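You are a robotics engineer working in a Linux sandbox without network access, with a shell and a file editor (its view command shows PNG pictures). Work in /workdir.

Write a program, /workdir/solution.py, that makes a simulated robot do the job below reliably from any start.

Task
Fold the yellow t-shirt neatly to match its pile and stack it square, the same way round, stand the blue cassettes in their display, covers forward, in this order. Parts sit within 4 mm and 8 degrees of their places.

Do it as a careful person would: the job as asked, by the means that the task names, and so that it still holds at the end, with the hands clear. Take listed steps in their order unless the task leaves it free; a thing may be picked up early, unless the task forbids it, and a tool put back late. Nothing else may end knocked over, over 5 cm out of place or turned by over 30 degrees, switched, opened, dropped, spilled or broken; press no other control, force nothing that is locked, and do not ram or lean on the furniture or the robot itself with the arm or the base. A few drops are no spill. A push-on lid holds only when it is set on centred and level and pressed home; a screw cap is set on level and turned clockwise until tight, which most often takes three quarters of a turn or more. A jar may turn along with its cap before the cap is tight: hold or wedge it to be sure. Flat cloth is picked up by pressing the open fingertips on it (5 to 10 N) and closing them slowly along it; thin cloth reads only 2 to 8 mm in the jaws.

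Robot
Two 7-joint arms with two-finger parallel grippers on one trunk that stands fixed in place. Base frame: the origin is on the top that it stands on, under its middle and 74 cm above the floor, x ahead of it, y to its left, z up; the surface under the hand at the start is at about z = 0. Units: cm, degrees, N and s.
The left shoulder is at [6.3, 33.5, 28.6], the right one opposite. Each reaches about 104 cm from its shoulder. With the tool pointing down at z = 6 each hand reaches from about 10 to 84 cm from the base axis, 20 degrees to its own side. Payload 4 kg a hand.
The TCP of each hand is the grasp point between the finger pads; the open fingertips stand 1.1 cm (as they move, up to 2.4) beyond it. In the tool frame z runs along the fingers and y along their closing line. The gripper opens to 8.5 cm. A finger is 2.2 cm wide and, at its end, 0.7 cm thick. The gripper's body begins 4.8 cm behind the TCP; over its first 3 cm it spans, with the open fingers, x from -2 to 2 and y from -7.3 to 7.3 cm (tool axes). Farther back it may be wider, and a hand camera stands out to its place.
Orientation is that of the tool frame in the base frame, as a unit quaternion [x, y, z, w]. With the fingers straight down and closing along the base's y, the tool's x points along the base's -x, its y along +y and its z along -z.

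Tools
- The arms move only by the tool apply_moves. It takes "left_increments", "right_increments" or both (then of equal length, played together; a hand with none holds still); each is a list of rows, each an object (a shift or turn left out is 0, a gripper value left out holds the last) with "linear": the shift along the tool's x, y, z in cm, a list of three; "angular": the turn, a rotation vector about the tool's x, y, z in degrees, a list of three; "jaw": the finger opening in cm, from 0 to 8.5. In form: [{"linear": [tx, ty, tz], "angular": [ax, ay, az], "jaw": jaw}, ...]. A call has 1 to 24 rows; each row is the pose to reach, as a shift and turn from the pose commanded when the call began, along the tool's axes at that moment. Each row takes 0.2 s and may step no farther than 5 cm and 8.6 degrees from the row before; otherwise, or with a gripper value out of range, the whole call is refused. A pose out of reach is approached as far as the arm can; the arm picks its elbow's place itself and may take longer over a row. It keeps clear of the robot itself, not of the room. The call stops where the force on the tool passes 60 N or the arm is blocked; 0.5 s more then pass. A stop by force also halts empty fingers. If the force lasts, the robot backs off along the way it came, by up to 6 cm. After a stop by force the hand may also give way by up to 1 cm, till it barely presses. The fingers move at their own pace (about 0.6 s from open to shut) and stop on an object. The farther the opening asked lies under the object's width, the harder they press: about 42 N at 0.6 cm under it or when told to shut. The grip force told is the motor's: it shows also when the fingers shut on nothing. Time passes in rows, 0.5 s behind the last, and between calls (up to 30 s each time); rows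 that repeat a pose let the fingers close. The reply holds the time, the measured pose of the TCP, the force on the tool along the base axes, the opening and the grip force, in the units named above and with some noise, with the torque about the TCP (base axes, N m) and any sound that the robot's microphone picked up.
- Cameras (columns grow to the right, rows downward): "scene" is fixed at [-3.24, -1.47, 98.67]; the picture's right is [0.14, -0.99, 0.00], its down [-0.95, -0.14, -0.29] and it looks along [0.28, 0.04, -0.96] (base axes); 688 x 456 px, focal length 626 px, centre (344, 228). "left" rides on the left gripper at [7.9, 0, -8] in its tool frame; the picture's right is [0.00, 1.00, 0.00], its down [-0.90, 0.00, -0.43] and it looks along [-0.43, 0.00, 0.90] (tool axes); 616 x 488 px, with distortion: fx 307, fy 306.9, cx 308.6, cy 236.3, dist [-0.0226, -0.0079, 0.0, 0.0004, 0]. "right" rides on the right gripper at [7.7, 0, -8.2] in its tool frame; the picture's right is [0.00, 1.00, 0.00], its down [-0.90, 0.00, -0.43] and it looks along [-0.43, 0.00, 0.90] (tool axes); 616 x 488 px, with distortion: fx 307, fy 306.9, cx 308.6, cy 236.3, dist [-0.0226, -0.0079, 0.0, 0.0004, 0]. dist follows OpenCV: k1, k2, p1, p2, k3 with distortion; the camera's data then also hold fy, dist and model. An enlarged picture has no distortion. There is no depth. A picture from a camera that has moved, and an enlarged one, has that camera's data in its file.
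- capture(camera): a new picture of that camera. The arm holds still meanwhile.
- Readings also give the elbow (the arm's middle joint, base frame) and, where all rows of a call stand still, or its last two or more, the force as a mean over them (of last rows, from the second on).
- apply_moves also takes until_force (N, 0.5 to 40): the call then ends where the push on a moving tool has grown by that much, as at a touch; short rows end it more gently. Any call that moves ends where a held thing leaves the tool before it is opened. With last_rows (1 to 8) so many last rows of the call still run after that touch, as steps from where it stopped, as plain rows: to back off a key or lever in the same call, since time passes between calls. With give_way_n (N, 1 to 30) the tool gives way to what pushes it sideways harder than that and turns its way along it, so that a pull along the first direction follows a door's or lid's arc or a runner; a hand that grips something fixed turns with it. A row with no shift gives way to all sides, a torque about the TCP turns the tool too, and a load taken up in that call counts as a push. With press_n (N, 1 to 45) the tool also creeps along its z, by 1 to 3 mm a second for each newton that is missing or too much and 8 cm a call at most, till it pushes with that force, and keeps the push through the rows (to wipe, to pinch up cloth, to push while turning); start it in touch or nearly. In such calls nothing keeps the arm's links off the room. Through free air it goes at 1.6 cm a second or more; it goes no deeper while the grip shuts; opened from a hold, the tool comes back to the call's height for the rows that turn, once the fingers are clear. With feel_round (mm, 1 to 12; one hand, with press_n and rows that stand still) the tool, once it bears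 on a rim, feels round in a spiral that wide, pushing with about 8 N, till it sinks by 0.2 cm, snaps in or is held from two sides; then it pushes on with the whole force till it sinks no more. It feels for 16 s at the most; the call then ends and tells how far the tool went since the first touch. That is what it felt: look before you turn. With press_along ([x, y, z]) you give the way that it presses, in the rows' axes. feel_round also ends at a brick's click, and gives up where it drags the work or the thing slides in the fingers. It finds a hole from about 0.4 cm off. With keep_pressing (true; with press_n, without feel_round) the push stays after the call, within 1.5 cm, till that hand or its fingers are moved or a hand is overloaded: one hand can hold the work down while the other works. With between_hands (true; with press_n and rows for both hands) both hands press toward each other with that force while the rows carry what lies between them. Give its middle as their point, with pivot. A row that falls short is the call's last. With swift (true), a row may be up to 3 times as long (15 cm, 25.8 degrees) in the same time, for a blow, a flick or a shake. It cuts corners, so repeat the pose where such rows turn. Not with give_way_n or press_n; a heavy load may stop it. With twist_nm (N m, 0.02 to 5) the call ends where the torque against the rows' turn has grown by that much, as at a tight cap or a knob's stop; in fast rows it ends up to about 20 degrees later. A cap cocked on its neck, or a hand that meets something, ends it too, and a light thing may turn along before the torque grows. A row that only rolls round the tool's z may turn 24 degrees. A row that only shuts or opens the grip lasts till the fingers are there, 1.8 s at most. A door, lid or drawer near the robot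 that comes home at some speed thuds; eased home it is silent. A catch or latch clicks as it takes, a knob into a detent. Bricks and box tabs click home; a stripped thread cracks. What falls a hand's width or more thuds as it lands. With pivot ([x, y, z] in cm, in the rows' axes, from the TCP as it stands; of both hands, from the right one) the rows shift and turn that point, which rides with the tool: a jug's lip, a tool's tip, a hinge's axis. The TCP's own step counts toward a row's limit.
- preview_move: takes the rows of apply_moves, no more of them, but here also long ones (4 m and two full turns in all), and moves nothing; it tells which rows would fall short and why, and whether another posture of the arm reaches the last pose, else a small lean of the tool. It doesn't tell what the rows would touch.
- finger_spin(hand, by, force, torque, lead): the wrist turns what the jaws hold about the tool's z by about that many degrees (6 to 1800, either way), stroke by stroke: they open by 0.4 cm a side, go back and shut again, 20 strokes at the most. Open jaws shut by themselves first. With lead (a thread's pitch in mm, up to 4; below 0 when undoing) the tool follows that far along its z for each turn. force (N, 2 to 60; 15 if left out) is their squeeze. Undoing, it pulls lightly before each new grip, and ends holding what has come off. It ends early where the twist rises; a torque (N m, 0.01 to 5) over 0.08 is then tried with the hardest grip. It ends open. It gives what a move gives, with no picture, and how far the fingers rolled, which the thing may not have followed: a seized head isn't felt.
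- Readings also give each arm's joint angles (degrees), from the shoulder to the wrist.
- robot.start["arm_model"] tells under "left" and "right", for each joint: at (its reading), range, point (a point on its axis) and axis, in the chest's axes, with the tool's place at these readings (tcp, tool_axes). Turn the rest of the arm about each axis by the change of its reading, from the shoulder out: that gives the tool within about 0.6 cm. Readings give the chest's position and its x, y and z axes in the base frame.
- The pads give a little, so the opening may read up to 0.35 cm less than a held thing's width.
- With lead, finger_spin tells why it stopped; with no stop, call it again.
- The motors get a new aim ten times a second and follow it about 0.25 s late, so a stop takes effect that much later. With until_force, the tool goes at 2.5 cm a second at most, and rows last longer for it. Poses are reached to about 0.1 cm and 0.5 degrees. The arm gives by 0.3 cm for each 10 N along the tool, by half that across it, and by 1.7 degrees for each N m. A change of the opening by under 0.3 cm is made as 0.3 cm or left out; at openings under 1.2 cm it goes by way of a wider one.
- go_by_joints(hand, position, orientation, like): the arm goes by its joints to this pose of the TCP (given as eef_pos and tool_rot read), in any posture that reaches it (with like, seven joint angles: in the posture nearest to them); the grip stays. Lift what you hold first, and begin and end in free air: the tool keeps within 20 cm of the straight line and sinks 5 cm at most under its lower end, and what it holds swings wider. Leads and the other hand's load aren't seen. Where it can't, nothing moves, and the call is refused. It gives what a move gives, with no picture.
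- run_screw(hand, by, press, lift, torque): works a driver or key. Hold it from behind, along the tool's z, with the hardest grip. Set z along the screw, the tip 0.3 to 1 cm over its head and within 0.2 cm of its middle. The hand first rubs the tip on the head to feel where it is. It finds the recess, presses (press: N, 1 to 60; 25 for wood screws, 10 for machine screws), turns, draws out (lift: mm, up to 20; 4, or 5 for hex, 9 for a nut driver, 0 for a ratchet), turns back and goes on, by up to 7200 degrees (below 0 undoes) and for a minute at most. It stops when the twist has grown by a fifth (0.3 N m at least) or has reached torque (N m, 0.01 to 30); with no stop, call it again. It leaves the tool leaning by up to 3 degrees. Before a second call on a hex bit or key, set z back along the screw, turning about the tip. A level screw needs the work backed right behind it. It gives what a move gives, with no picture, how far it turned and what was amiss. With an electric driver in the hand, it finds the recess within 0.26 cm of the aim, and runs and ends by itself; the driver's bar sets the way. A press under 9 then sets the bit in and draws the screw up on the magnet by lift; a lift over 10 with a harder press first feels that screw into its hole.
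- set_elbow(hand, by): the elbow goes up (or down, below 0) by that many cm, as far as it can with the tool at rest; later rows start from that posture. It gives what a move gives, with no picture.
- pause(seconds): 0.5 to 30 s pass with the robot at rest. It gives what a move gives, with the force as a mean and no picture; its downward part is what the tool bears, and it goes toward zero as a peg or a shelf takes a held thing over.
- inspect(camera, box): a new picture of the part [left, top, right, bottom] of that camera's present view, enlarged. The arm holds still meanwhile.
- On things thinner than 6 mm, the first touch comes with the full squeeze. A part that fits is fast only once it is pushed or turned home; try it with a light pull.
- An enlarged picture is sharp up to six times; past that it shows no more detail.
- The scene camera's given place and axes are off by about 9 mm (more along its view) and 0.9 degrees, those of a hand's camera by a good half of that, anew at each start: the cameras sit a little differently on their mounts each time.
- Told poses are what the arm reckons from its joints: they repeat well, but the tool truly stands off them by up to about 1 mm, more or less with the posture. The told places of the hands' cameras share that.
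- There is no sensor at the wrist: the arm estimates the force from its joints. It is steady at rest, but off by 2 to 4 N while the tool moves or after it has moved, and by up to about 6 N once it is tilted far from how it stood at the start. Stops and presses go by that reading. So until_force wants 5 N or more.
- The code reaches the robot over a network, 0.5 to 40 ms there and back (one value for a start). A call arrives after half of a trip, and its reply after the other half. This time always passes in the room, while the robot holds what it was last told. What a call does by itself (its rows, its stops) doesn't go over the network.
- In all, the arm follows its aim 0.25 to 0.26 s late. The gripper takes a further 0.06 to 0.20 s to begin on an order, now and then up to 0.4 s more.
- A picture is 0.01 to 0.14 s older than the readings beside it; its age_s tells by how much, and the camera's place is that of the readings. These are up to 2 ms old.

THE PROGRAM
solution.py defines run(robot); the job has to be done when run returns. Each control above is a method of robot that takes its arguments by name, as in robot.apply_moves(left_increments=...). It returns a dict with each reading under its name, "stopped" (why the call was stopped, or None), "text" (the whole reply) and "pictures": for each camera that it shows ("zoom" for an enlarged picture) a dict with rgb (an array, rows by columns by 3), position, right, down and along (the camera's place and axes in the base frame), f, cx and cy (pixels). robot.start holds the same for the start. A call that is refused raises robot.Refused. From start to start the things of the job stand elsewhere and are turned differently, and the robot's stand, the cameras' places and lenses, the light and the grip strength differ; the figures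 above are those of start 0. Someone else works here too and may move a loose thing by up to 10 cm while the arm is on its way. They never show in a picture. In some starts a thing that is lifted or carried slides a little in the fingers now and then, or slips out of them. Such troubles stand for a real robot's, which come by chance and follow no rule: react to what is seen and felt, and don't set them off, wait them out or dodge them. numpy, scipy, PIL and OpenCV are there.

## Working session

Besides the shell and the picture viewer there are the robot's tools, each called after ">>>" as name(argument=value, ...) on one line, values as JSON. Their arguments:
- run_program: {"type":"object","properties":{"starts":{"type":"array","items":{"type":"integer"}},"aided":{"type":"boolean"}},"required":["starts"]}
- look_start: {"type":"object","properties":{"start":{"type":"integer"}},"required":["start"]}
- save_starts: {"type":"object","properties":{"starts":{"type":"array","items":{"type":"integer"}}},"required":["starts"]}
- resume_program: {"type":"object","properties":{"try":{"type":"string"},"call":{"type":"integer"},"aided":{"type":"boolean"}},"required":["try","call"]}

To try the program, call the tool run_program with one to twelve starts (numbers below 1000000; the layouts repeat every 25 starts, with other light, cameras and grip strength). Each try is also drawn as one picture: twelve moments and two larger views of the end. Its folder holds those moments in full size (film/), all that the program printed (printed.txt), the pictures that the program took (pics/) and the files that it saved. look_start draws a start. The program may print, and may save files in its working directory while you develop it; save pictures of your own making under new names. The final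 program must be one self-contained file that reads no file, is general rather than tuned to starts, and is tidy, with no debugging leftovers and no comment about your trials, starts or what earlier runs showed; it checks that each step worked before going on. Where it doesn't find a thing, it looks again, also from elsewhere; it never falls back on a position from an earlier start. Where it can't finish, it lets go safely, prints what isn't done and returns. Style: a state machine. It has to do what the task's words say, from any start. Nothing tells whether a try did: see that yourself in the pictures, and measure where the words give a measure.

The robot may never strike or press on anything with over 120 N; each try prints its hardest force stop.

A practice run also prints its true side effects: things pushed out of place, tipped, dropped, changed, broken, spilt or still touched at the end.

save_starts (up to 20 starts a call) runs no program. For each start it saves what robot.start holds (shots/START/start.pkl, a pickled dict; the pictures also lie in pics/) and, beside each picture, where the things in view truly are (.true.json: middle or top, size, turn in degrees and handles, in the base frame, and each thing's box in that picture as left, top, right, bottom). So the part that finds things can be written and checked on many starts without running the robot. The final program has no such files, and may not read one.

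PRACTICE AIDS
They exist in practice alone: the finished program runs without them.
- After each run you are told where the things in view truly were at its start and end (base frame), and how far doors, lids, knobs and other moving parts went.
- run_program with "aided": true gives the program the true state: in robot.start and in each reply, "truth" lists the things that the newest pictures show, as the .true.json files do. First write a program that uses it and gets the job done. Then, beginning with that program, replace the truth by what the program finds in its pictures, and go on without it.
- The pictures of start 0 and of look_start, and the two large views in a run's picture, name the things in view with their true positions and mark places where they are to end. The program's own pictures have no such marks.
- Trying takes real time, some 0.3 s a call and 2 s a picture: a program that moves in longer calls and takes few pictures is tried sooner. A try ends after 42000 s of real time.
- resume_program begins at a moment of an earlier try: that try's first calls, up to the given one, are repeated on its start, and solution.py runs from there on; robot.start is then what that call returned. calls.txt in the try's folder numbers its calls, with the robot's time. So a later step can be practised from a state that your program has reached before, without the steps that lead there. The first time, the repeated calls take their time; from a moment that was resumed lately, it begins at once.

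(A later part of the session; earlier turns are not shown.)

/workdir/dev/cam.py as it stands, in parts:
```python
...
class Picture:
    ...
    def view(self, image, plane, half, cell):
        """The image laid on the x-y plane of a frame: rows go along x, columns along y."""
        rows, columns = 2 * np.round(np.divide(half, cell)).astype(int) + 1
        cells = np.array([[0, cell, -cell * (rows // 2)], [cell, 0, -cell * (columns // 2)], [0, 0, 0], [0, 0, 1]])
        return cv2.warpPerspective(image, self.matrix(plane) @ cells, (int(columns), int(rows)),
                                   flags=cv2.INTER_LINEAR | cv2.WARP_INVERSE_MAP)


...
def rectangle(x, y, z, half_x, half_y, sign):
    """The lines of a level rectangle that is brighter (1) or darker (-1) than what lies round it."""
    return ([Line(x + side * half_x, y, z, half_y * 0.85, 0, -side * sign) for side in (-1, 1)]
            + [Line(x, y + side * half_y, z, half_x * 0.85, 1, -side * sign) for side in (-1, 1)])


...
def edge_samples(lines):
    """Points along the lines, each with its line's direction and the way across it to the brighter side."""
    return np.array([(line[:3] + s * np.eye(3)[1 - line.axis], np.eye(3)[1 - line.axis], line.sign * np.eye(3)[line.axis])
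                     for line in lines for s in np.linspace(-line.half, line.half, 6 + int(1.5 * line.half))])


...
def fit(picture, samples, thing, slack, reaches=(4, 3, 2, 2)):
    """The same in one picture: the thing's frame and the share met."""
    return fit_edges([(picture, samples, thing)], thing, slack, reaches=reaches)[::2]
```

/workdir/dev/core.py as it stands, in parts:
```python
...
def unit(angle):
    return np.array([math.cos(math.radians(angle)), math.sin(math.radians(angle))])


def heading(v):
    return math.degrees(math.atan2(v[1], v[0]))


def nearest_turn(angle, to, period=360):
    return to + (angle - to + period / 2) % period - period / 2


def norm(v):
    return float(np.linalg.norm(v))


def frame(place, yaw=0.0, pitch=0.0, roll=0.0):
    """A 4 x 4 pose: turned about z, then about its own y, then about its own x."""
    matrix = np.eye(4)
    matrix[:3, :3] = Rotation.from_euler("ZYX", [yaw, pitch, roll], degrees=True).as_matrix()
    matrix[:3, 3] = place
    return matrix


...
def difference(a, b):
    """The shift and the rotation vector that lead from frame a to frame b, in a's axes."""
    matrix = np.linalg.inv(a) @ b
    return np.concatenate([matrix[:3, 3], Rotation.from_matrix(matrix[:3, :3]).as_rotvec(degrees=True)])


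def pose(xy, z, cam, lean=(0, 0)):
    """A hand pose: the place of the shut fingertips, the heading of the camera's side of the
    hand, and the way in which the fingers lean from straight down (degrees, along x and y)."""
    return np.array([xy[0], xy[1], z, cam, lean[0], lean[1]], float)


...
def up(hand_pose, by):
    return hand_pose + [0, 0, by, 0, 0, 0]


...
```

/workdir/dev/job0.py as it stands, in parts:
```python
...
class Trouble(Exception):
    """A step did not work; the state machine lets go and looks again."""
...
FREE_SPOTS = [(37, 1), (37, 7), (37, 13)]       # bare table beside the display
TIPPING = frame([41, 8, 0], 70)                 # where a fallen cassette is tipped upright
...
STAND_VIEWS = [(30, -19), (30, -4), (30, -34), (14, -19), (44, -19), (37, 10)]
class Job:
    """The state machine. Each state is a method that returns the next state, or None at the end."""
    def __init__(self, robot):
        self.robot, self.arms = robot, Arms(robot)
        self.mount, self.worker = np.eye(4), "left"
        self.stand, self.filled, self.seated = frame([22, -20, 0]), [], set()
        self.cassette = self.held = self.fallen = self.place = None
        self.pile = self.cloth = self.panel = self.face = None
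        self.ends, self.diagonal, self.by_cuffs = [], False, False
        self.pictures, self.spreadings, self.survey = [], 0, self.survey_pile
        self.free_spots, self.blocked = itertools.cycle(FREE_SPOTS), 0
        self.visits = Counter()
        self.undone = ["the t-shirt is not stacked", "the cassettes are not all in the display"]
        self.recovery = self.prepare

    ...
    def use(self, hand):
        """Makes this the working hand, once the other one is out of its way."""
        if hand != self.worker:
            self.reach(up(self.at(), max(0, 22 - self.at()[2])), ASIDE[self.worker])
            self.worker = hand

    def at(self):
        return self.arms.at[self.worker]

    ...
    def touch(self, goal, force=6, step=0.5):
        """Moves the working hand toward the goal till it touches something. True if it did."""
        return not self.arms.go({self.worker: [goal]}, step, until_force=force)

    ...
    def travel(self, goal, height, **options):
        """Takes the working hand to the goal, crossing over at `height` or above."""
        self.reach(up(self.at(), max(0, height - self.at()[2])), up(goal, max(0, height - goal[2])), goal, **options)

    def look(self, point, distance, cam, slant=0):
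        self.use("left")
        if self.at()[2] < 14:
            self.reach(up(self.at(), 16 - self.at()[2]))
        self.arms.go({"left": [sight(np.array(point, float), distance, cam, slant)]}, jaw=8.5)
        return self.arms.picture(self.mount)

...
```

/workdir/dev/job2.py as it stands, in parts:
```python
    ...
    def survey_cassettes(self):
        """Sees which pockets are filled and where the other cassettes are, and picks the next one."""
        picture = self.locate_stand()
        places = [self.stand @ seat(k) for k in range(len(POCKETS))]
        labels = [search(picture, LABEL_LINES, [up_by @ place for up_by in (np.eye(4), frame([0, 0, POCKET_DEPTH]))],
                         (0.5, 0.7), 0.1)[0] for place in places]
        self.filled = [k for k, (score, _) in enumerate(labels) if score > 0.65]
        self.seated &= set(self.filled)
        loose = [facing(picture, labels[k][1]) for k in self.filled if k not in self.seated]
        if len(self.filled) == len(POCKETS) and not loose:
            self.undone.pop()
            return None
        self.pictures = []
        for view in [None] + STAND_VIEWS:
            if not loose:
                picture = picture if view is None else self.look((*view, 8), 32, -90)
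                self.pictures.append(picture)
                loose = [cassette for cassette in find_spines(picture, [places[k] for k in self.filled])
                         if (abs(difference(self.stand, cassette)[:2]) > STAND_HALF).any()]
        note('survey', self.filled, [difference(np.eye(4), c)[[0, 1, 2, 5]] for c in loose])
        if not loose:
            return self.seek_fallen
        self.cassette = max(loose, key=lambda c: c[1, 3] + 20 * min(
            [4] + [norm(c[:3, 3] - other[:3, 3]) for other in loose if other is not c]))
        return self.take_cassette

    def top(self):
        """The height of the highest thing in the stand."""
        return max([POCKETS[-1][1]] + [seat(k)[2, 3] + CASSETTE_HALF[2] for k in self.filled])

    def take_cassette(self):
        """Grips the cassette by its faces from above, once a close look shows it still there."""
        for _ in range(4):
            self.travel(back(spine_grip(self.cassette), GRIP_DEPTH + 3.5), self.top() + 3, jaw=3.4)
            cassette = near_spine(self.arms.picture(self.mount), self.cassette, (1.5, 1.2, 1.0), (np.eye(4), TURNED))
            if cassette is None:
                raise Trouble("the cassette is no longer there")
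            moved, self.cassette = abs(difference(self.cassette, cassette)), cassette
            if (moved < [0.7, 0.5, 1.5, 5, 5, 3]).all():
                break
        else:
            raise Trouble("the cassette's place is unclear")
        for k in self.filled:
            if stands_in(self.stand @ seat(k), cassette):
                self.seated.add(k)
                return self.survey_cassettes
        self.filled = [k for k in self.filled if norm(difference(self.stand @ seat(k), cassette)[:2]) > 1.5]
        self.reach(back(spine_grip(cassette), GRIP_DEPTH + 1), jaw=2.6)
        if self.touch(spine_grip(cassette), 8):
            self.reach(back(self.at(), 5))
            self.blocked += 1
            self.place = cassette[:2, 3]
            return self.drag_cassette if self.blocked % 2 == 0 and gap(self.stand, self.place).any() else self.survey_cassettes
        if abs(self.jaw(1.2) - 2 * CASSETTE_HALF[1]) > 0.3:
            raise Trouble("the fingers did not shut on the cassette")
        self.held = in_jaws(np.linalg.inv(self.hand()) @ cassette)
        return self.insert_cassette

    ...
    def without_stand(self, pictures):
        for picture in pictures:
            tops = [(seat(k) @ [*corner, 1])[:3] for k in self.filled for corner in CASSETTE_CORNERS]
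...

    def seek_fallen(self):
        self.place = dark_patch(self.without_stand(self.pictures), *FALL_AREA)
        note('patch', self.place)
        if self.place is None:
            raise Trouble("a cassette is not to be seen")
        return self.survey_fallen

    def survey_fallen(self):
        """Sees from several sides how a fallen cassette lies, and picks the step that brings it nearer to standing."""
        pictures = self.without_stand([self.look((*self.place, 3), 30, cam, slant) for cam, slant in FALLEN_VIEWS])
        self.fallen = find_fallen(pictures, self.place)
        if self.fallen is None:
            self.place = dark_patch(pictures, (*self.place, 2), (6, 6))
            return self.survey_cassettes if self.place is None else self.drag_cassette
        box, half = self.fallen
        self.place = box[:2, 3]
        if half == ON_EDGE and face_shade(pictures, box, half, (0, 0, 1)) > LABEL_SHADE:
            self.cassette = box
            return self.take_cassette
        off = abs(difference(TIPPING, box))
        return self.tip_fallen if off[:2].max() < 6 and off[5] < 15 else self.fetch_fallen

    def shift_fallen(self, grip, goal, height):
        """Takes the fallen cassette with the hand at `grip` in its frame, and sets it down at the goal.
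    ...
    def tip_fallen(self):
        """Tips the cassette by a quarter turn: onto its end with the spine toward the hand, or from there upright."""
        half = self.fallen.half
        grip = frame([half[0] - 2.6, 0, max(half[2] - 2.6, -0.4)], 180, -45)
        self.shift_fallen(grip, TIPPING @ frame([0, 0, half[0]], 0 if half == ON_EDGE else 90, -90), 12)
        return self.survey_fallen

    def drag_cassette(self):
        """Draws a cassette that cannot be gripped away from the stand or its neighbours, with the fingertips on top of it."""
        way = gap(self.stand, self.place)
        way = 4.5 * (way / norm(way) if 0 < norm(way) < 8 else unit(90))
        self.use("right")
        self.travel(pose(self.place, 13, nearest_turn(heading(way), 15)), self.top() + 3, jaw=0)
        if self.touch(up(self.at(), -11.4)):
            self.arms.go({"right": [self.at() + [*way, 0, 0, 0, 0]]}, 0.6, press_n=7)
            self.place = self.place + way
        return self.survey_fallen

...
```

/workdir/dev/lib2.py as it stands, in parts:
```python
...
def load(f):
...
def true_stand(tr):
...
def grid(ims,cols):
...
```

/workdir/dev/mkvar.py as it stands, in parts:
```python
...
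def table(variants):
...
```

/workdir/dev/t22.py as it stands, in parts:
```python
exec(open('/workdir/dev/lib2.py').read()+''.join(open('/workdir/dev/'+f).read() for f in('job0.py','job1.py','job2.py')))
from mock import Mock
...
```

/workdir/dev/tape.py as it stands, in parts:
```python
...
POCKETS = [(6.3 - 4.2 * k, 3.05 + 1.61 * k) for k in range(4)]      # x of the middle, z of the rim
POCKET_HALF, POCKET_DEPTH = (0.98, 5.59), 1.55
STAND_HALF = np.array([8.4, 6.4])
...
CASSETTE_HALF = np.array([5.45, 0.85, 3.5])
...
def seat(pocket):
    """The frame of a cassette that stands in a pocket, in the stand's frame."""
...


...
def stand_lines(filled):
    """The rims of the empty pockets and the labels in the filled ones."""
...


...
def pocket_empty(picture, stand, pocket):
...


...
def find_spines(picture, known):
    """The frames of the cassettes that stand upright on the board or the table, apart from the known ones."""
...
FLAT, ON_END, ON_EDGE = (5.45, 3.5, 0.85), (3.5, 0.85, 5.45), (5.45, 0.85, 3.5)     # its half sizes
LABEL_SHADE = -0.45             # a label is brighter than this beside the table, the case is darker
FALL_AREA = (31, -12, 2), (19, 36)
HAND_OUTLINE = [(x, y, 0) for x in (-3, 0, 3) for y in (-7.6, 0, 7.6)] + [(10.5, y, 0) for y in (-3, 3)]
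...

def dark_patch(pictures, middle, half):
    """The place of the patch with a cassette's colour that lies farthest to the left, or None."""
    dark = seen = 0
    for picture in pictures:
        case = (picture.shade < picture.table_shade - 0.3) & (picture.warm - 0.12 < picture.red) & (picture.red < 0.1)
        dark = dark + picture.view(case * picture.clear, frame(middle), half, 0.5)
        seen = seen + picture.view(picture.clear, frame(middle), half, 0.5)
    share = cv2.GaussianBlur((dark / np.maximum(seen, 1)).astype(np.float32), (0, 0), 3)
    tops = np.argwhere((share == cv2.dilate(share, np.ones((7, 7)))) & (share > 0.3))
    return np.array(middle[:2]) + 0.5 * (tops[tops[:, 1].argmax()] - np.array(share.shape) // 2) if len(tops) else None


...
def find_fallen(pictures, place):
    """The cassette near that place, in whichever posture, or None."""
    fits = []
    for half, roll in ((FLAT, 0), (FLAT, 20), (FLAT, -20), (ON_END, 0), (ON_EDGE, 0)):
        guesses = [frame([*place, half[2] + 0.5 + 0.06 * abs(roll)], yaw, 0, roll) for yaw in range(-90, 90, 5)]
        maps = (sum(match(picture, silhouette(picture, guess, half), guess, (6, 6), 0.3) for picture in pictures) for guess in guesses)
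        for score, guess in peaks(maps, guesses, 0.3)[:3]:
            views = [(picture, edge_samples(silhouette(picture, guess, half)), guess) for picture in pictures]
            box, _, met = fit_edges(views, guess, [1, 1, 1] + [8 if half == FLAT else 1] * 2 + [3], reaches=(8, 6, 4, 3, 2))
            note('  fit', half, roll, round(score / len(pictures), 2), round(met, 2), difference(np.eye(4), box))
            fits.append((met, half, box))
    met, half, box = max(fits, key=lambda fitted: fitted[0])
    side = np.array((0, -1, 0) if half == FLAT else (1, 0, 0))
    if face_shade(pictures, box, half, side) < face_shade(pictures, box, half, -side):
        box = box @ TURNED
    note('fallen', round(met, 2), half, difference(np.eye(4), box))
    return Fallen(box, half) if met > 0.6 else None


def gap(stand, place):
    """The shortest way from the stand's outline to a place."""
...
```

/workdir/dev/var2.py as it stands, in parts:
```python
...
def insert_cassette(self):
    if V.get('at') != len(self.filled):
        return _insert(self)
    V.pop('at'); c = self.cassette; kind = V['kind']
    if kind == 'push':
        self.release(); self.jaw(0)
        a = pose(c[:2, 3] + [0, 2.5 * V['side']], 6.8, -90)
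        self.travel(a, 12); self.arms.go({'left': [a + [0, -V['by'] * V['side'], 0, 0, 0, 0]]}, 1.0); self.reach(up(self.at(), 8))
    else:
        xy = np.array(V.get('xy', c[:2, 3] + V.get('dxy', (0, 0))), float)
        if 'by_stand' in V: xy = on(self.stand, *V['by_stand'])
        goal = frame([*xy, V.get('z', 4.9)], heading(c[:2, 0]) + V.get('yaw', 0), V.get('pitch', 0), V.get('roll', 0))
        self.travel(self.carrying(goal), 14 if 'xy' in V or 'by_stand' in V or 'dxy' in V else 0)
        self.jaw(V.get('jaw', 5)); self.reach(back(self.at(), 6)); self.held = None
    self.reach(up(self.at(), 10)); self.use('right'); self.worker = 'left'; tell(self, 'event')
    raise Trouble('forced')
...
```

View /workdir/dev/v.png

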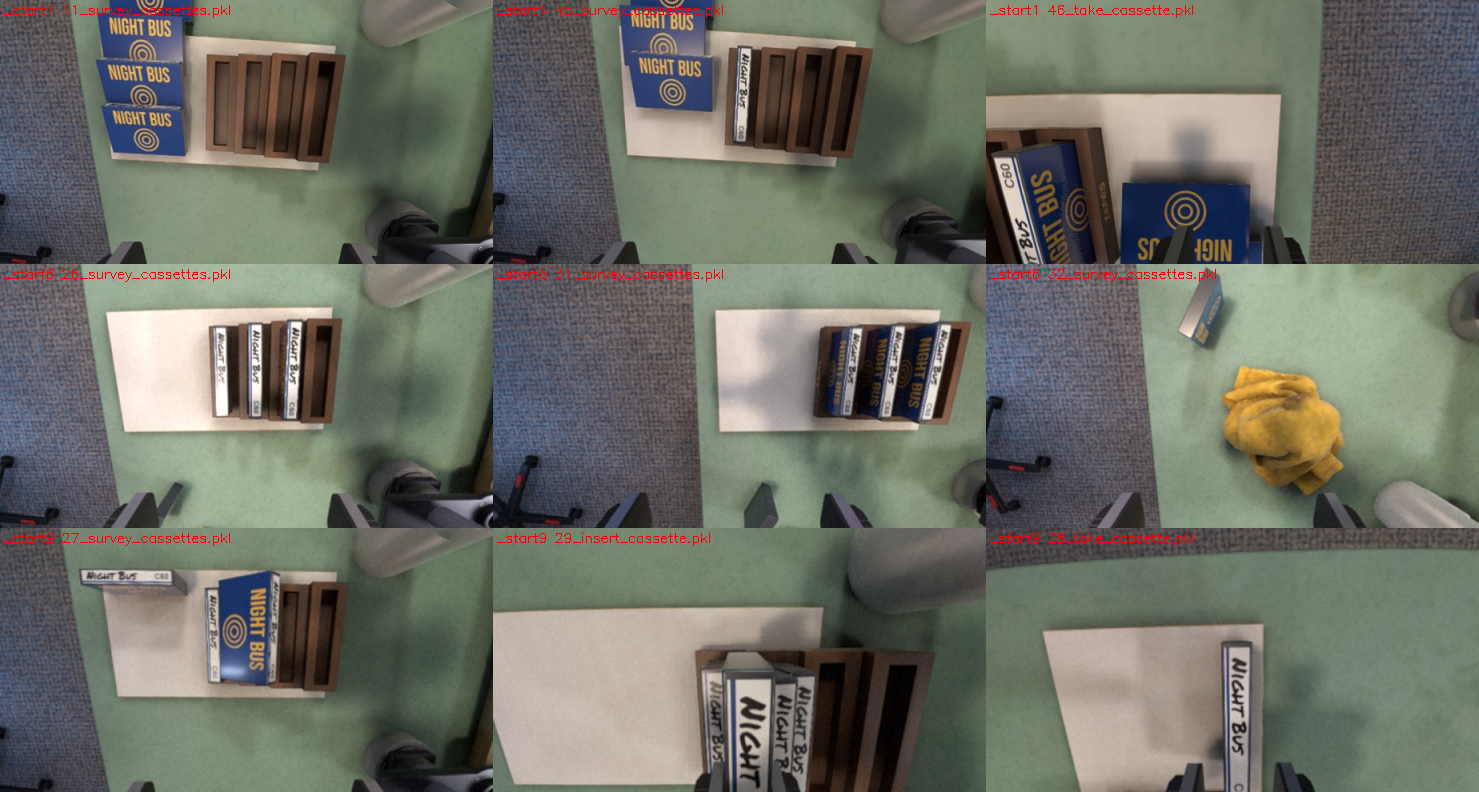

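```bash
cd /workdir; awk '/pic 44_/{f=1} /pic 47_/{f=0} f' runs/022_start1/log.txt | grep -v "False" | cut -c1-170 | tail -12; echo; awk '/pic 17_/{f=1} /pic 36_/{f=0} f' runs/022_start1/log.txt | grep -v -E "^far|^  fit|pic" | cut -c1-200; python3 - <<'E'
import pickle,glob
for k in (18,21,24,27,30,33,36):
    tr=pickle.load(open(glob.glob('/workdir/runs/022_start1/%02d_*.pkl'%k)[0],'rb'))[1]
    print(k,[(t['centre'],t['yaw'],t['tilt']) for t in tr if 'album' in t['name']])
E
```

```text
far 0.58 True [-0.13  0.04  0.01  0.    0.    0.04]
survey [0] [array([ 43.1 , -18.25,   4.88,  87.07])]
STATE take_cassette
  . t 313.2 real 1159 l [43.0, -19.0, 11.8, 87.1, 0.0, 8.1] w3.37 e[18, -6, 41]  
  pic 46_take_cassette
spine 0.35 [ 1.    0.63  0.11  0.   -0.94 -0.17]
TROUBLE the cassette is no longer there
STATE put_down
  . t 314.7 real 1164 l [43.1, -19.0, 11.8, 86.9, 0.1, 8.0] w4.49 e[18, -5, 41]  
  . t 315.6 real 1167 l [43.0, -19.7, 16.7, 86.9, 0.1, 8.1] w4.49 e[20, -4, 43]  
STATE survey_cassettes
  . t 321.8 real 1185 l [26.5, -13.3, 28.6, -89.9, -0.3, -8.1] w8.48 e[2, 10, 64]  

survey [] []
STATE seek_fallen
patch [ 44.5 -15.5]
STATE survey_fallen
  . t 88.5 real 279 l [44.4, -9.1, 21.6, -90.1, -0.2, -7.9] w8.51 e[27, 20, 63]  
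  . t 90.8 real 286 l [44.4, -0.8, 15.8, -90.2, -0.5, -37.9] w8.51 e[30, 39, 62]  
  . t 94.6 real 298 l [58.5, -15.5, 16.5, -179.8, -11.0, -22.1] w8.51 e[42, 18, 45]  
shade [ 0 -1  0] []
shade [0 1 0] [-0.3]
fallen 0.57 (5.45, 3.5, 0.85) [ 40.61 -16.16   2.65   9.54  16.08 175.36]
STATE drag_cassette
  . t 102.4 real 318 l [26.1, 56.0, 36.1, 0.0, -0.0, -0.1] w8.51 e[5, 33, 71]  
  . t 104.9 real 324 r [38.3, -14.5, 13.0, -2.5, -0.1, 0.0] w0.0 e[21, -30, 68]  
  . t 109.8 real 337 r [38.3, -14.5, 3.2, -2.5, -0.1, 0.0] w0.0 e[28, -26, 64] stopped in row 22 (right hand): the force on the tool changed by as much as was asked; the EARLY
  . t 111.9 real 346 r [42.9, -14.6, 3.1, -2.5, -0.1, 0.2] w0.0 e[30, -27, 62]  
STATE survey_fallen
  . t 115.8 real 357 r [39.9, -51.9, 27.9, -29.9, 0.2, -0.3] w0.0 e[13, -37, 70]  
  . t 120.0 real 368 l [42.7, -8.4, 21.6, -90.3, -0.3, -8.0] w8.51 e[30, 24, 62]  
  . t 122.2 real 376 l [42.7, 0.0, 15.9, -90.3, -0.4, -38.1] w8.51 e[32, 45, 59]  
  . t 125.4 real 385 l [56.8, -14.9, 16.6, -179.9, -13.1, -20.2] w8.51 e[43, 19, 43]  
shade [ 0 -1  0] [-0.18]
shade [0 1 0] []
fallen 0.51 (5.45, 3.5, 0.85) [ 42.79 -18.29   1.96  -7.41   3.85  86.33]
STATE drag_cassette
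  . t 132.9 real 407 l [26.0, 56.0, 36.1, -0.2, -0.1, 0.2] w8.51 e[5, 32, 71]  
  . t 137.2 real 418 r [48.9, -15.4, 12.9, 89.9, -0.0, -0.2] w0.0 e[29, -32, 64]  
  . t 142.5 real 433 r [49.1, -15.4, 2.3, 89.8, 0.4, -0.1] w0.0 e[34, -30, 59] stopped in row 23 (right hand): the force on the tool changed by as much as was asked; the EARLY
  . t 144.6 real 442 r [49.1, -11.0, 2.3, 89.9, 0.6, -0.2] w0.0 e[35, -27, 59]  
STATE survey_fallen
  . t 149.7 real 456 r [40.1, -51.8, 27.6, -30.2, -0.3, 0.1] w0.0 e[14, -37, 70]  
  . t 154.0 real 468 l [48.8, -4.3, 21.5, -90.0, -0.1, -7.5] w8.51 e[35, 28, 59]  
  . t 156.1 real 478 l [48.8, 4.1, 15.8, -90.2, -0.2, -37.6] w8.51 e[35, 50, 54]  
  . t 159.2 real 488 l [62.8, -10.8, 16.4, -180.4, -7.4, -21.1] w8.51 e[44, 22, 42]  
shade [ 0 -1  0] []
shade [0 1 0] [-0.81]
fallen 0.88 (5.45, 3.5, 0.85) [ 44.88 -11.4    1.6  -12.38  -0.18  -8.13]
STATE fetch_fallen
  . t 166.8 real 511 l [25.9, 55.9, 36.1, -0.1, 0.1, 0.1] w8.51 e[5, 32, 71]  
  . t 170.2 real 520 r [44.7, -10.8, 4.5, -8.0, -0.9, -12.5] w8.51 e[31, -19, 60]  
  . t 172.8 real 527 r [44.7, -11.9, 0.1, -8.0, -0.9, -12.5] w8.51 e[32, -18, 58]  
  . t 174.6 real 533 r [44.7, -11.8, 0.1, -8.0, -0.9, -12.4] w7.0 e[32, -18, 58]  
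  . t 177.9 real 553 r [40.7, 7.9, 0.8, 70.0, -0.0, 0.3] w7.0 e[35, -16, 54]  
  . t 179.4 real 574 r [40.7, 7.8, -0.1, 70.0, -0.0, 0.3] w7.0 e[35, -16, 53] stopped in row 5 (right hand): the force on the tool changed by as much as was asked; the  EARLY
  . t 180.5 real 584 r [40.7, 7.9, -0.1, 70.0, 0.1, -0.2] w8.12 e[35, -16, 53]  
  . t 182.3 real 590 r [40.6, 7.9, 4.8, 70.0, -0.1, -0.2] w8.12 e[34, -17, 56]  
STATE survey_fallen
  . t 187.0 real 601 r [40.2, -51.7, 28.3, -29.5, 0.2, -0.6] w8.12 e[13, -38, 70]  
  . t 190.8 real 611 l [40.7, 14.3, 21.8, -90.1, 0.2, -7.8] w8.51 e[12, 16, 67]  
  . t 193.2 real 618 l [40.8, 22.7, 16.1, -89.8, 0.1, -37.8] w8.51 e[27, 25, 64]  
  . t 196.3 real 630 l [54.9, 7.9, 16.8, -180.0, -26.0, -4.5] w8.51 e[39, 15, 49]  
shade [ 0 -1  0] [-0.31]
shade [0 1 0] []
fallen 0.6 (5.45, 3.5, 0.85) [40.75  8.23  0.9   0.08 -2.64 70.53]
STATE drag_cassette
  . t 203.4 real 651 l [25.8, 55.9, 36.1, -0.3, 0.5, -0.0] w8.51 e[15, 26, 69]  
  . t 207.7 real 665 r [40.8, 13.9, 13.3, 89.7, -0.2, 0.1] w0.0 e[33, -15, 56]  
  . t 213.6 real 688 r [40.7, 14.0, 2.0, 89.7, -0.2, 0.1] w0.0 e[35, -13, 51]  
STATE survey_fallen
  . t 218.7 real 707 r [40.0, -51.9, 27.8, -29.9, -0.0, -0.1] w0.0 e[13, -38, 70]  
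  . t 222.3 real 720 l [40.2, 20.4, 21.8, -90.1, 0.1, -7.9] w8.51 e[12, 15, 66]  
  . t 224.6 real 729 l [40.5, 28.7, 15.8, -89.8, 0.1, -38.2] w8.51 e[31, 27, 62]  
  . t 228.4 real 745 l [54.7, 13.9, 16.6, -180.1, -27.5, -3.1] w8.51 e[39, 18, 50]  
shade [ 0 -1  0] []
shade [0 1 0] []
fallen 0.61 (5.45, 3.5, 0.85) [40.81  8.15  0.74  1.2  -0.58 69.52]
STATE tip_fallen
  . t 232.2 real 764 l [42.9, 13.7, 3.5, -109.9, -15.8, -41.2] w8.51 e[39, 22, 53]  
  . t 234.7 real 789 l [41.8, 10.7, 0.3, -110.1, -15.8, -41.0] w8.51 e[39, 19, 51]  
  . t 236.0 real 813 l [41.8, 10.7, 0.3, -110.0, -15.8, -40.9] w7.0 e[39, 19, 51]  
  . t 240.1 real 844 l [40.6, 8.1, 9.7, -19.9, -42.3, 15.4] w7.0 e[33, 4, 43]  
  . t 241.8 real 851 l [40.6, 8.1, 8.3, -20.2, -42.5, 15.5] w7.0 e[33, 4, 42] stopped in row 6 (left hand): the force on the tool changed by as much as was asked; the c EARLY
  . t 242.9 real 856 l [40.6, 8.1, 8.3, -20.2, -42.5, 15.5] w8.12 e[33, 4, 42]  
  . t 243.8 real 858 l [43.9, 6.9, 11.9, -19.7, -36.5, 11.3] w8.12 e[33, 5, 45]  
STATE survey_fallen
  . t 244.8 real 861 l [43.9, 6.9, 16.0, -20.1, -34.0, 9.6] w8.12 e[32, 6, 48]  
  . t 247.5 real 869 l [40.9, 14.3, 21.6, -89.7, 0.3, -8.2] w8.51 e[13, 21, 68]  
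  . t 249.2 real 875 l [41.0, 22.8, 15.9, -90.2, 0.2, -38.2] w8.51 e[26, 28, 65]  
  . t 252.2 real 884 l [55.1, 7.9, 16.6, -180.0, -25.9, -4.5] w8.51 e[39, 17, 49]  
shade [1 0 0] [-0.3]
shade [-1  0  0] []
fallen 0.81 (3.5, 0.85, 5.45) [41.2   7.97  5.36  0.1   0.44 69.19]
STATE tip_fallen
  . t 255.4 real 895 l [42.6, 11.8, 11.3, -110.7, -15.8, -42.2] w3.7 e[34, 21, 58]  
  . t 258.1 real 902 l [41.5, 8.7, 8.2, -110.7, -15.8, -42.2] w3.7 e[34, 19, 56]  
  . t 259.9 real 909 l [41.5, 8.7, 8.2, -110.7, -15.8, -42.2] w1.68 e[34, 19, 56]  
  . t 263.9 real 928 l [43.7, 7.0, 6.0, -20.0, -39.6, 13.4] w1.68 e[35, 4, 39]  
  . t 265.5 real 953 l [43.7, 6.9, 4.4, -19.8, -40.7, 14.6] w1.68 e[36, 4, 38] stopped in row 6 (left hand): the force on the tool changed by as much as was asked; the c EARLY
  . t 266.7 real 959 l [43.7, 7.0, 4.5, -19.9, -40.6, 14.2] w2.81 e[35, 4, 38]  
  . t 267.6 real 963 l [46.9, 5.9, 8.1, -20.0, -34.8, 10.5] w2.81 e[35, 6, 41]  
STATE survey_fallen
  . t 269.3 real 967 l [46.9, 5.8, 15.9, -20.0, -30.5, 7.7] w2.81 e[33, 6, 47]  
  . t 271.8 real 974 l [41.0, 14.5, 21.4, -90.1, 0.3, -8.4] w8.51 e[12, 20, 68]  
18 [([38.9, -34.4, 0.9], 178.0, 90), ([40.0, -27.7, 2.2], 177.0, 83), ([40.3, -22.2, 2.8], 177.0, 71), ([40.6, -16.5, 2.8], 177.0, 73)]
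21 [([38.9, -34.4, 0.9], 178.0, 90), ([40.0, -27.7, 2.2], 177.0, 83), ([40.5, -22.4, 2.9], 177.0, 71), ([45.1, -16.6, 2.7], 177.0, 73)]
24 [([38.9, -34.4, 0.9], 178.0, 90), ([40.0, -27.7, 2.2], 177.0, 83), ([39.0, -22.3, 2.9], 177.0, 71), ([44.9, -11.5, 1.7], 172.0, 77)]
27 [([38.9, -34.4, 0.9], 178.0, 90), ([40.0, -27.7, 2.2], 177.0, 83), ([39.0, -22.3, 2.9], 177.0, 71), ([40.8, 8.1, 0.9], -110.0, 90)]
30 [([38.9, -34.4, 0.9], 178.0, 90), ([40.0, -27.7, 2.2], 177.0, 83), ([39.0, -22.3, 2.9], 177.0, 71), ([40.8, 8.1, 0.9], -110.0, 90)]
33 [([38.9, -34.4, 0.9], 178.0, 90), ([40.0, -27.7, 2.2], 177.0, 83), ([39.0, -22.3, 2.9], 177.0, 71), ([41.2, 7.9, 5.5], 159.0, 90)]
36 [([38.9, -34.4, 0.9], 178.0, 90), ([40.0, -27.7, 2.2], 177.0, 83), ([39.0, -22.3, 2.9], 177.0, 71), ([41.1, 7.9, 3.5], 160.0, 0)]
```

```bash
cd /workdir; python3 - <<'E'
import pickle,glob
last=None
for f in sorted(glob.glob('/workdir/runs/022_start9/*.pkl'),key=lambda f:int(f.split('/')[-1].split('_')[0])):
    tr=pickle.load(open(f,'rb'))[1]
    st=[t['centre'] for t in tr if 'stand' in t['name']]
    if st and (last is None or abs(st[0][0]-last[0])+abs(st[0][1]-last[1])>0.8): print(f.split('/')[-1],st,[(t['centre'],t['yaw'],t['tilt']) for t in tr if 'album' in t['name']]); last=st[0]
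E
grep -n "pic" runs/022_start9/log.txt | sed -n '38,60p' | tr '\n' ' '
```

```text
01_prepare.pkl [[22.0, -20.1, 4.4]] [([38.9, -27.0, 4.4], 178.0, 0), ([39.0, -22.6, 4.4], -180.0, 0), ([39.1, -18.2, 4.4], 179.0, 0), ([39.1, -13.8, 4.4], 178.0, 0)]
29_insert_cassette.pkl [[15.6, -19.1, 4.4]] [([20.1, -20.2, 13.1], 89.0, 1), ([18.7, -19.0, 8.2], 89.0, 10), ([17.2, -19.1, 6.7], 89.0, 10), ([22.0, -19.2, 5.0], 89.0, 0)]
52_insert_cassette.pkl [[8.8, -20.5, 4.1]] [([13.0, -19.2, 12.5], 90.0, 1), ([11.6, -23.6, 8.2], 90.0, 14), ([10.2, -20.6, 6.5], 90.0, 14), ([15.0, -20.6, 5.2], 90.0, 4)]
83_take_cassette.pkl [[5.1, -21.5, 4.0]] [([36.9, 13.0, 3.9], 180.0, 4), ([15.4, -35.3, 5.5], -53.0, 90), ([7.1, -21.5, 6.3], 88.0, 3), ([11.3, -21.6, 4.9], 88.0, 3)]
443:  pic 39_take_cassette 450:  pic 40_insert_cassette 462:  pic 41_take_cassette 465:  pic 42_take_cassette 478:  pic 43_survey_cassettes 488:  pic 44_survey_cassettes 504:  pic 45_survey_cassettes 518:  pic 46_survey_cassettes 520:  pic 47_survey_cassettes 532:  pic 48_survey_cassettes 540:  pic 49_survey_cassettes 545:  pic 50_take_cassette 548:  pic 51_take_cassette 555:  pic 52_insert_cassette 567:  pic 53_take_cassette 574:  pic 54_insert_cassette 586:  pic 55_take_cassette 599:  pic 56_survey_cassettes 616:  pic 57_survey_cassettes 632:  pic 58_survey_cassettes 634:  pic 59_survey_cassettes 636:  pic 60_survey_cassettes 642:  pic 61_survey_cassettes 
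```

```bash
cd /workdir/dev; cat > t41.py <<'E'
exec(open('/workdir/dev/lib2.py').read()+''.join(open('/workdir/dev/'+f).read() for f in('job0.py','job1.py','job2.py')))
def surveys(d):
    out=[];cur=None
    for l in open(d+'/log.txt'):
        if l.startswith('STATE'):
            if l.split()[1]=='seek_fallen': out.append((cur,filled))
            cur=[]
        if l.startswith('  pic'): cur.append(d+'/'+l.split()[1]+'.pkl')
        if l.startswith('survey '): filled=eval(l[7:l.index(']')+1])
    return out
ims=[]
for s in (0,1,2,4,6,7,8,9):
    for fs,filled in surveys('../runs/022_start%d'%s)[:2 if s==4 else 1]:
        L=[load(f) for f in fs]; J=Job.__new__(Job); J.stand=true_stand(L[0][1]); J.filled=filled
        ps=J.without_stand([l[0] for l in L]); middle,half=FALL_AREA; dark=seen=0; mx=0
        for picture in ps:
            case = (picture.shade < picture.table_shade - 0.3) & (picture.warm - 0.12 < picture.red) & (picture.red < 0.1)
            v=picture.view(case * picture.clear, frame(middle), half, 0.5); dark=dark+v; seen=seen+picture.view(picture.clear, frame(middle), half, 0.5)
            mx=np.maximum(mx,cv2.GaussianBlur(v.astype(np.float32),(0,0),3))
        share=cv2.GaussianBlur((dark/np.maximum(seen,1)).astype(np.float32),(0,0),3)
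        tops=lambda sh:[(np.round(np.array(middle[:2])+.5*(t-np.array(sh.shape)//2)).tolist(),round(float(sh[tuple(t)]),2)) for t in np.argwhere((sh==cv2.dilate(sh,np.ones((7,7))))&(sh>0.04))]
        print(s,len(ps),tops(share),'\n    max',tops(mx))
        ims+=[cv2.cvtColor(cv2.resize((np.clip(a,0,1)*255).astype(np.uint8),None,fx=2,fy=2),cv2.COLOR_GRAY2BGR) for a in (share,mx)]
grid(ims,4)
E
python3 t41.py; grep -h "^survey" ../runs/022_start{3,5,10,11}/log.txt ../runs/021_start*/log.txt | python3 -c "
import sys,collections
c=collections.Counter()
for l in sys.stdin:
    f=eval(l[7:l.index(']')+1]); c[len(f),l.count('array')]+=1
print(sorted(c.items()))"
```

```text
0 7 [([16.0, -42.0], 0.11), ([44.0, -8.0], 0.9)] 
    max [([16.0, -42.0], 0.11), ([42.0, -9.0], 0.98), ([50.0, -22.0], 0.08)]
1 7 [([14.0, -42.0], 0.16), ([34.0, -36.0], 0.35), ([36.0, -30.0], 0.34), ([37.0, -21.0], 0.73), ([37.0, -16.0], 0.68), ([42.0, -34.0], 0.69), ([44.0, -28.0], 0.5), ([44.0, -22.0], 0.64), ([44.0, -16.0], 0.69), ([50.0, -44.0], 0.06), ([50.0, -32.0], 0.09), ([50.0, -4.0], 0.05)] 
    max [([14.0, -42.0], 0.16), ([31.0, -13.0], 0.15), ([34.0, -36.0], 0.34), ([36.0, -27.0], 0.81), ([37.0, -22.0], 0.84), ([38.0, -15.0], 0.85), ([42.0, -34.0], 0.68), ([44.0, -22.0], 0.69), ([44.0, -28.0], 0.62), ([44.0, -16.0], 0.77), ([50.0, -44.0], 0.06), ([50.0, -32.0], 0.09), ([50.0, -6.0], 0.07), ([50.0, -2.0], 0.07), ([50.0, 3.0], 0.04)]
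2 7 [([14.0, -42.0], 0.24), ([42.0, -15.0], 0.65), ([50.0, -44.0], 0.07), ([50.0, -32.0], 0.09), ([50.0, -7.0], 0.04)] 
    max [([14.0, -42.0], 0.24), ([38.0, -14.0], 0.98), ([50.0, -44.0], 0.07), ([50.0, -32.0], 0.08), ([50.0, -22.0], 0.05), ([50.0, -8.0], 0.13)]
4 7 [([14.0, -42.0], 0.1), ([30.0, -13.0], 0.05), ([38.0, -26.0], 0.53), ([38.0, -32.0], 0.69), ([45.0, -30.0], 0.78), ([45.0, -24.0], 0.6), ([50.0, -13.0], 0.05), ([50.0, -6.0], 0.05)] 
    max [([14.0, -42.0], 0.1), ([30.0, -13.0], 0.25), ([38.0, -24.0], 0.81), ([38.0, -30.0], 0.81), ([45.0, -30.0], 0.77), ([46.0, -24.0], 0.74), ([50.0, -14.0], 0.15), ([50.0, -8.0], 0.16)]
4 7 [([14.0, -42.0], 0.1), ([31.0, -13.0], 0.05), ([38.0, -31.0], 0.6), ([45.0, -32.0], 0.72), ([50.0, -44.0], 0.08), ([50.0, -20.0], 0.07), ([50.0, -10.0], 0.07)] 
    max [([14.0, -42.0], 0.1), ([31.0, -13.0], 0.23), ([38.0, -32.0], 0.77), ([44.0, -31.0], 0.74), ([50.0, -44.0], 0.08), ([50.0, -20.0], 0.18), ([50.0, -10.0], 0.24)]
6 7 [([14.0, -42.0], 0.14), ([40.0, 3.0], 0.28), ([45.0, 8.0], 0.16), ([50.0, -34.0], 0.09), ([50.0, -22.0], 0.06), ([50.0, -14.0], 0.06), ([50.0, -6.0], 0.07)] 
    max [([14.0, -42.0], 0.14), ([40.0, 2.0], 0.34), ([45.0, 8.0], 0.31), ([50.0, -33.0], 0.1), ([50.0, -28.0], 0.11), ([50.0, -23.0], 0.12), ([50.0, -15.0], 0.15), ([50.0, -7.0], 0.14), ([50.0, 2.0], 0.04)]
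7 7 [([14.0, -42.0], 0.18), ([43.0, -15.0], 0.67), ([50.0, -42.0], 0.13), ([50.0, -34.0], 0.12), ([50.0, -24.0], 0.07), ([50.0, 2.0], 0.04)] 
    max [([14.0, -42.0], 0.18), ([32.0, -16.0], 0.18), ([41.0, -14.0], 0.99), ([50.0, -42.0], 0.13), ([50.0, -30.0], 0.13), ([50.0, -30.0], 0.13), ([50.0, -29.0], 0.13), ([50.0, -28.0], 0.13), ([50.0, -28.0], 0.13), ([50.0, -28.0], 0.13), ([50.0, -27.0], 0.13), ([50.0, -14.0], 0.31), ([50.0, 2.0], 0.08), ([50.0, 8.0], 0.07)]
8 7 [([14.0, -42.0], 0.09), ([38.0, -8.0], 0.78), ([50.0, -42.0], 0.06), ([50.0, -32.0], 0.08), ([50.0, -28.0], 0.08), ([50.0, -17.0], 0.07), ([50.0, -4.0], 0.06)] 
    max [([14.0, -42.0], 0.09), ([38.0, -8.0], 0.98), ([50.0, -42.0], 0.06), ([50.0, -28.0], 0.22), ([50.0, -19.0], 0.13), ([50.0, -13.0], 0.13), ([50.0, -7.0], 0.09), ([50.0, 2.0], 0.06)]
9 7 [([12.0, -42.0], 0.16), ([12.0, -30.0], 0.1), ([24.0, -1.0], 0.95), ([50.0, -44.0], 0.09), ([50.0, -25.0], 0.08), ([50.0, -20.0], 0.1), ([50.0, -8.0], 0.07)] 
    max [([12.0, -42.0], 0.16), ([12.0, -30.0], 0.23), ([12.0, -13.0], 0.04), ([12.0, -12.0], 0.04), ([24.0, -1.0], 0.94), ([50.0, -44.0], 0.09), ([50.0, -25.0], 0.23), ([50.0, -20.0], 0.3), ([50.0, -8.0], 0.22)]
[((0, 4), 11), ((1, 3), 12), ((2, 2), 10), ((3, 1), 12)]
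```

```bash
cd /workdir/dev; cat > t42.py <<'E'
exec(open('/workdir/dev/lib2.py').read())
res={}
for d in sorted(glob.glob('../runs/022_start*')+glob.glob('../runs/021_start*')):
    prev=None
    for f in sorted(glob.glob(d+'/*.pkl'),key=lambda f:int(f.split('/')[-1].split('_')[0])):
        st=f.split('/')[-1].split('_',1)[1]; first=st!=prev; prev=st
        if not(first and st.startswith('survey_cass')): continue
        p,tr,h=load(f); S=true_stand(tr)
        if S is None: continue
        cs=[t for t in tr if 'album' in t['name']]
        filled=[k for k in range(4) if any(norm((S@seat(k))[:3,3]-t['centre'])<1 for t in cs)]
        lines=[l for l in stand_lines(filled) if l in stand_lines([])]
        if not lines: continue
        S=fit(p,edge_samples(lines),S,[.5,.5,.02,0,0,1],(5,3,2,2))[0]
        m=[round(fit(p,edge_samples(rectangle(POCKETS[k][0],0,POCKETS[k][1],*POCKET_HALF,-1)),S,[.05,.05,0,0,0,0],(2,))[1],2) for k in range(4) if k not in filled]
        if d.endswith('022_start9'): print(f,filled,m)
        else: res.setdefault(len(filled),[]).append(m)
for k,v in res.items(): print(k,len(v),np.min(v,0),np.median(v,0))
E
python3 t42.py
```

```text
../runs/022_start9/08_survey_cassettes.pkl [] [np.float64(0.9), np.float64(1.0), np.float64(1.0), np.float64(1.0)]
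../runs/022_start9/10_survey_cassettes.pkl [] [np.float64(0.92), np.float64(1.0), np.float64(1.0), np.float64(1.0)]
../runs/022_start9/15_survey_cassettes.pkl [0] [np.float64(1.0), np.float64(1.0), np.float64(1.0)]
../runs/022_start9/17_survey_cassettes.pkl [0] [np.float64(1.0), np.float64(1.0), np.float64(1.0)]
../runs/022_start9/19_survey_cassettes.pkl [0] [np.float64(1.0), np.float64(1.0), np.float64(1.0)]
../runs/022_start9/24_survey_cassettes.pkl [0, 1] [np.float64(1.0), np.float64(1.0)]
../runs/022_start9/27_survey_cassettes.pkl [0, 1] [np.float64(1.0), np.float64(1.0)]
../runs/022_start9/43_survey_cassettes.pkl [0, 1] [np.float64(0.98), np.float64(1.0)]
../runs/022_start9/56_survey_cassettes.pkl [0, 1] [np.float64(0.95), np.float64(0.98)]
../runs/022_start9/75_survey_cassettes.pkl [0, 1] [np.float64(1.0), np.float64(1.0)]
../runs/022_start9/87_survey_cassettes.pkl [0, 1] [np.float64(1.0), np.float64(0.98)]
0 21 [0.9  0.98 1.   1.  ] [1. 1. 1. 1.]
1 42 [0.92 1.   0.98] [1. 1. 1.]
2 19 [1. 1.] [1. 1.]
3 23 [1.] [1.]
```

```bash
cd /workdir/dev; python3 - <<'E'
import re
def sub(f,a,b):
    s=open(f).read(); assert s.count(a)==1,(f,a,s.count(a)); open(f,'w').write(s.replace(a,b))
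sub('tape.py','met > 0.6 else None\n\n\ndef gap','met > 0.55 else None\n\n\ndef gap')
sub('tape.py','FALL_AREA = (31, -12, 2), (19, 36)','FALL_AREA = (31, -9, 2), (19, 30)')
sub('tape.py','''def dark_patch(pictures, middle, half):
    """The place of the patch with a cassette's colour that lies farthest to the left, or None."""''','''def dark_patch(pictures, middle, half, least):
    """The place of the patch that lies farthest to the left and has at least that share of a cassette's colour; or None."""''')
sub('tape.py','(share > 0.3))','(share > max(least, share.max() / 2)))')
sub('job2.py','*FALL_AREA)','*FALL_AREA, 0.17)')
sub('job2.py','(*self.place, 2), (6, 6))','(*self.place, 2), (6, 6), 0.3)')
sub('job2.py','''        self.pictures = []
        for view in [None] + STAND_VIEWS:
            if not loose:
                picture = picture if view is None else self.look((*view, 8), 32, -90)
                self.pictures.append(picture)
                loose = [cassette for cassette in find_spines(picture, [places[k] for k in self.filled])
                         if (abs(difference(self.stand, cassette)[:2]) > STAND_HALF).any()]
''','''        covered = [k for k in range(len(POCKETS)) if k not in self.filled and not pocket_empty(picture, self.stand, k)]
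        self.pictures = []
        for view in [None] + STAND_VIEWS:
            if not loose:
                picture = picture if view is None else self.look((*view, 8), 32, -90)
                self.pictures.append(picture)
                loose = [cassette for cassette in find_spines(picture, [places[k] for k in self.filled])
                         if gap(self.stand, cassette[:2, 3]).any() and sum(norm(cassette[:2, 3] - place) < 1 for place in self.missed) < 2]
''')
sub('job2.py','''        if not loose:
            return self.seek_fallen
''','''        if covered and len(self.filled) + len(loose) < len(POCKETS):
            self.place = np.mean([places[k][:2, 3] for k in covered], axis=0)
            return self.drag_cassette
        if not loose:
            return self.seek_fallen
''')
sub('job2.py','''            if cassette is None:
                raise Trouble("the cassette is no longer there")''','''            if cassette is None:
                self.missed.append(self.cassette[:2, 3])
                raise Trouble("the cassette is no longer there")''')
sub('job0.py','self.free_spots, self.blocked = itertools.cycle(FREE_SPOTS), 0','self.free_spots, self.blocked, self.missed = itertools.cycle(FREE_SPOTS), 0, []')
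sub('job2.py','''        self.shift_fallen(grip, TIPPING @ frame([0, 0, half[0]], 0 if half == ON_EDGE else 90, -90), 12)
        return self.survey_fallen
''','''        tipped = self.shift_fallen(grip, TIPPING @ frame([0, 0, half[0]], 0 if half == ON_EDGE else 90, -90), 12)
        self.cassette = TIPPING @ frame([0, 0, CASSETTE_HALF[2]], -90)
        return self.take_cassette if tipped and half == ON_END else self.survey_fallen
''')
sub('job2.py','''        """Draws a cassette that cannot be gripped away from the stand or its neighbours, with the fingertips on top of it."""
        way = gap(self.stand, self.place)
        way = 4.5 * (way / norm(way) if 0 < norm(way) < 8 else unit(90))
        self.use("right")
        self.travel(pose(self.place, 13, nearest_turn(heading(way), 15)), self.top() + 3, jaw=0)
        if self.touch(up(self.at(), -11.4)):''','''        """Draws a cassette that cannot be gripped off the stand, or away from it or from its neighbours,
        with the fingertips on top of it."""
        way = gap(self.stand, self.place)
        way = 4.5 * way / norm(way) if 0 < norm(way) < 8 else (4.5 if way.any() else 9) * unit(90)
        self.use("right")
        self.travel(pose(self.place, 16, nearest_turn(heading(way), 15)), 17, jaw=0)
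        if self.touch(up(self.at(), -14.4)):''')
sub('var2_body.py',"14 if 'xy' in V or 'by_stand' in V or 'dxy' in V else 0)","14 if 'xy' in V or 'by_stand' in V else 0)")
E
cat > mk2.py <<'E'
from mkvar import table
S={12:dict(at=0,kind='push',side=1,by=6),13:dict(at=1,kind='push',side=1,by=6),14:dict(at=3,kind='drop',roll=35,jaw=7,z=5.5),
15:dict(at=3,kind='drop',by_stand=(12,0),yaw=-90,roll=35,jaw=6,z=5.5),16:dict(at=1,kind='drop',xy=(39,0),yaw=60,pitch=64,z=7.0),
17:dict(at=2,kind='drop',by_stand=(4.2,1),yaw=-80,z=16),18:dict(at=0,kind='drop',by_stand=(7,2),yaw=-30,z=13.5),
19:dict(at=1,kind='drop',by_stand=(10,1),yaw=-25,z=14),20:dict(at=0,kind='drop',dxy=(0,-2.0),z=4.6,jaw=2.0),
21:dict(at=0,kind='drop',dxy=(-2,-2),z=13,jaw=2.6,yaw=-12),22:dict(at=1,kind='drop',dxy=(-3,-1),z=13,jaw=2.6,yaw=-20,pitch=8),23:dict(at=2,kind='drop',dxy=(-3,-3),z=13.5,jaw=2.6,yaw=-15,roll=6)}
open('var2.py','w').write(table(S)+open('var2_body.py').read())
E
python3 mk2.py; python3 t39.py | grep -v "call " | grep -v '^$'; sh build.sh "dbg.py var2.py"
```

```text
(5.45, 3.5, 0.85) 40 -24 0 survey_fallen 
(5.45, 3.5, 0.85) 40 -31 180 survey_fallen 
(5.45, 3.5, 0.85) 40 -15 0 survey_fallen 
(5.45, 3.5, 0.85) 40 -20 90 survey_fallen 
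(5.45, 3.5, 0.85) 35.2 -20 90 drag_cassette 
(5.45, 3.5, 0.85) 45 -33 50 survey_fallen 
(5.45, 3.5, 0.85) 25 -35 0 survey_fallen  t16 [(3, '1.0', 'R.body-stand', '0.0'), (4, '0.6', 'R.body-stand', '0.0')]
(5.45, 3.5, 0.85) 22 -5 -100 survey_fallen 
(5.45, 3.5, 0.85) 38 8 -90 survey_fallen 
(3.5, 0.85, 5.45) 40 -20 170 survey_fallen 
(5.45, 0.85, 3.5) 40 -20 0 survey_fallen 
(5.45, 3.5, 0.85) 44 -4 -130 survey_fallen 
```

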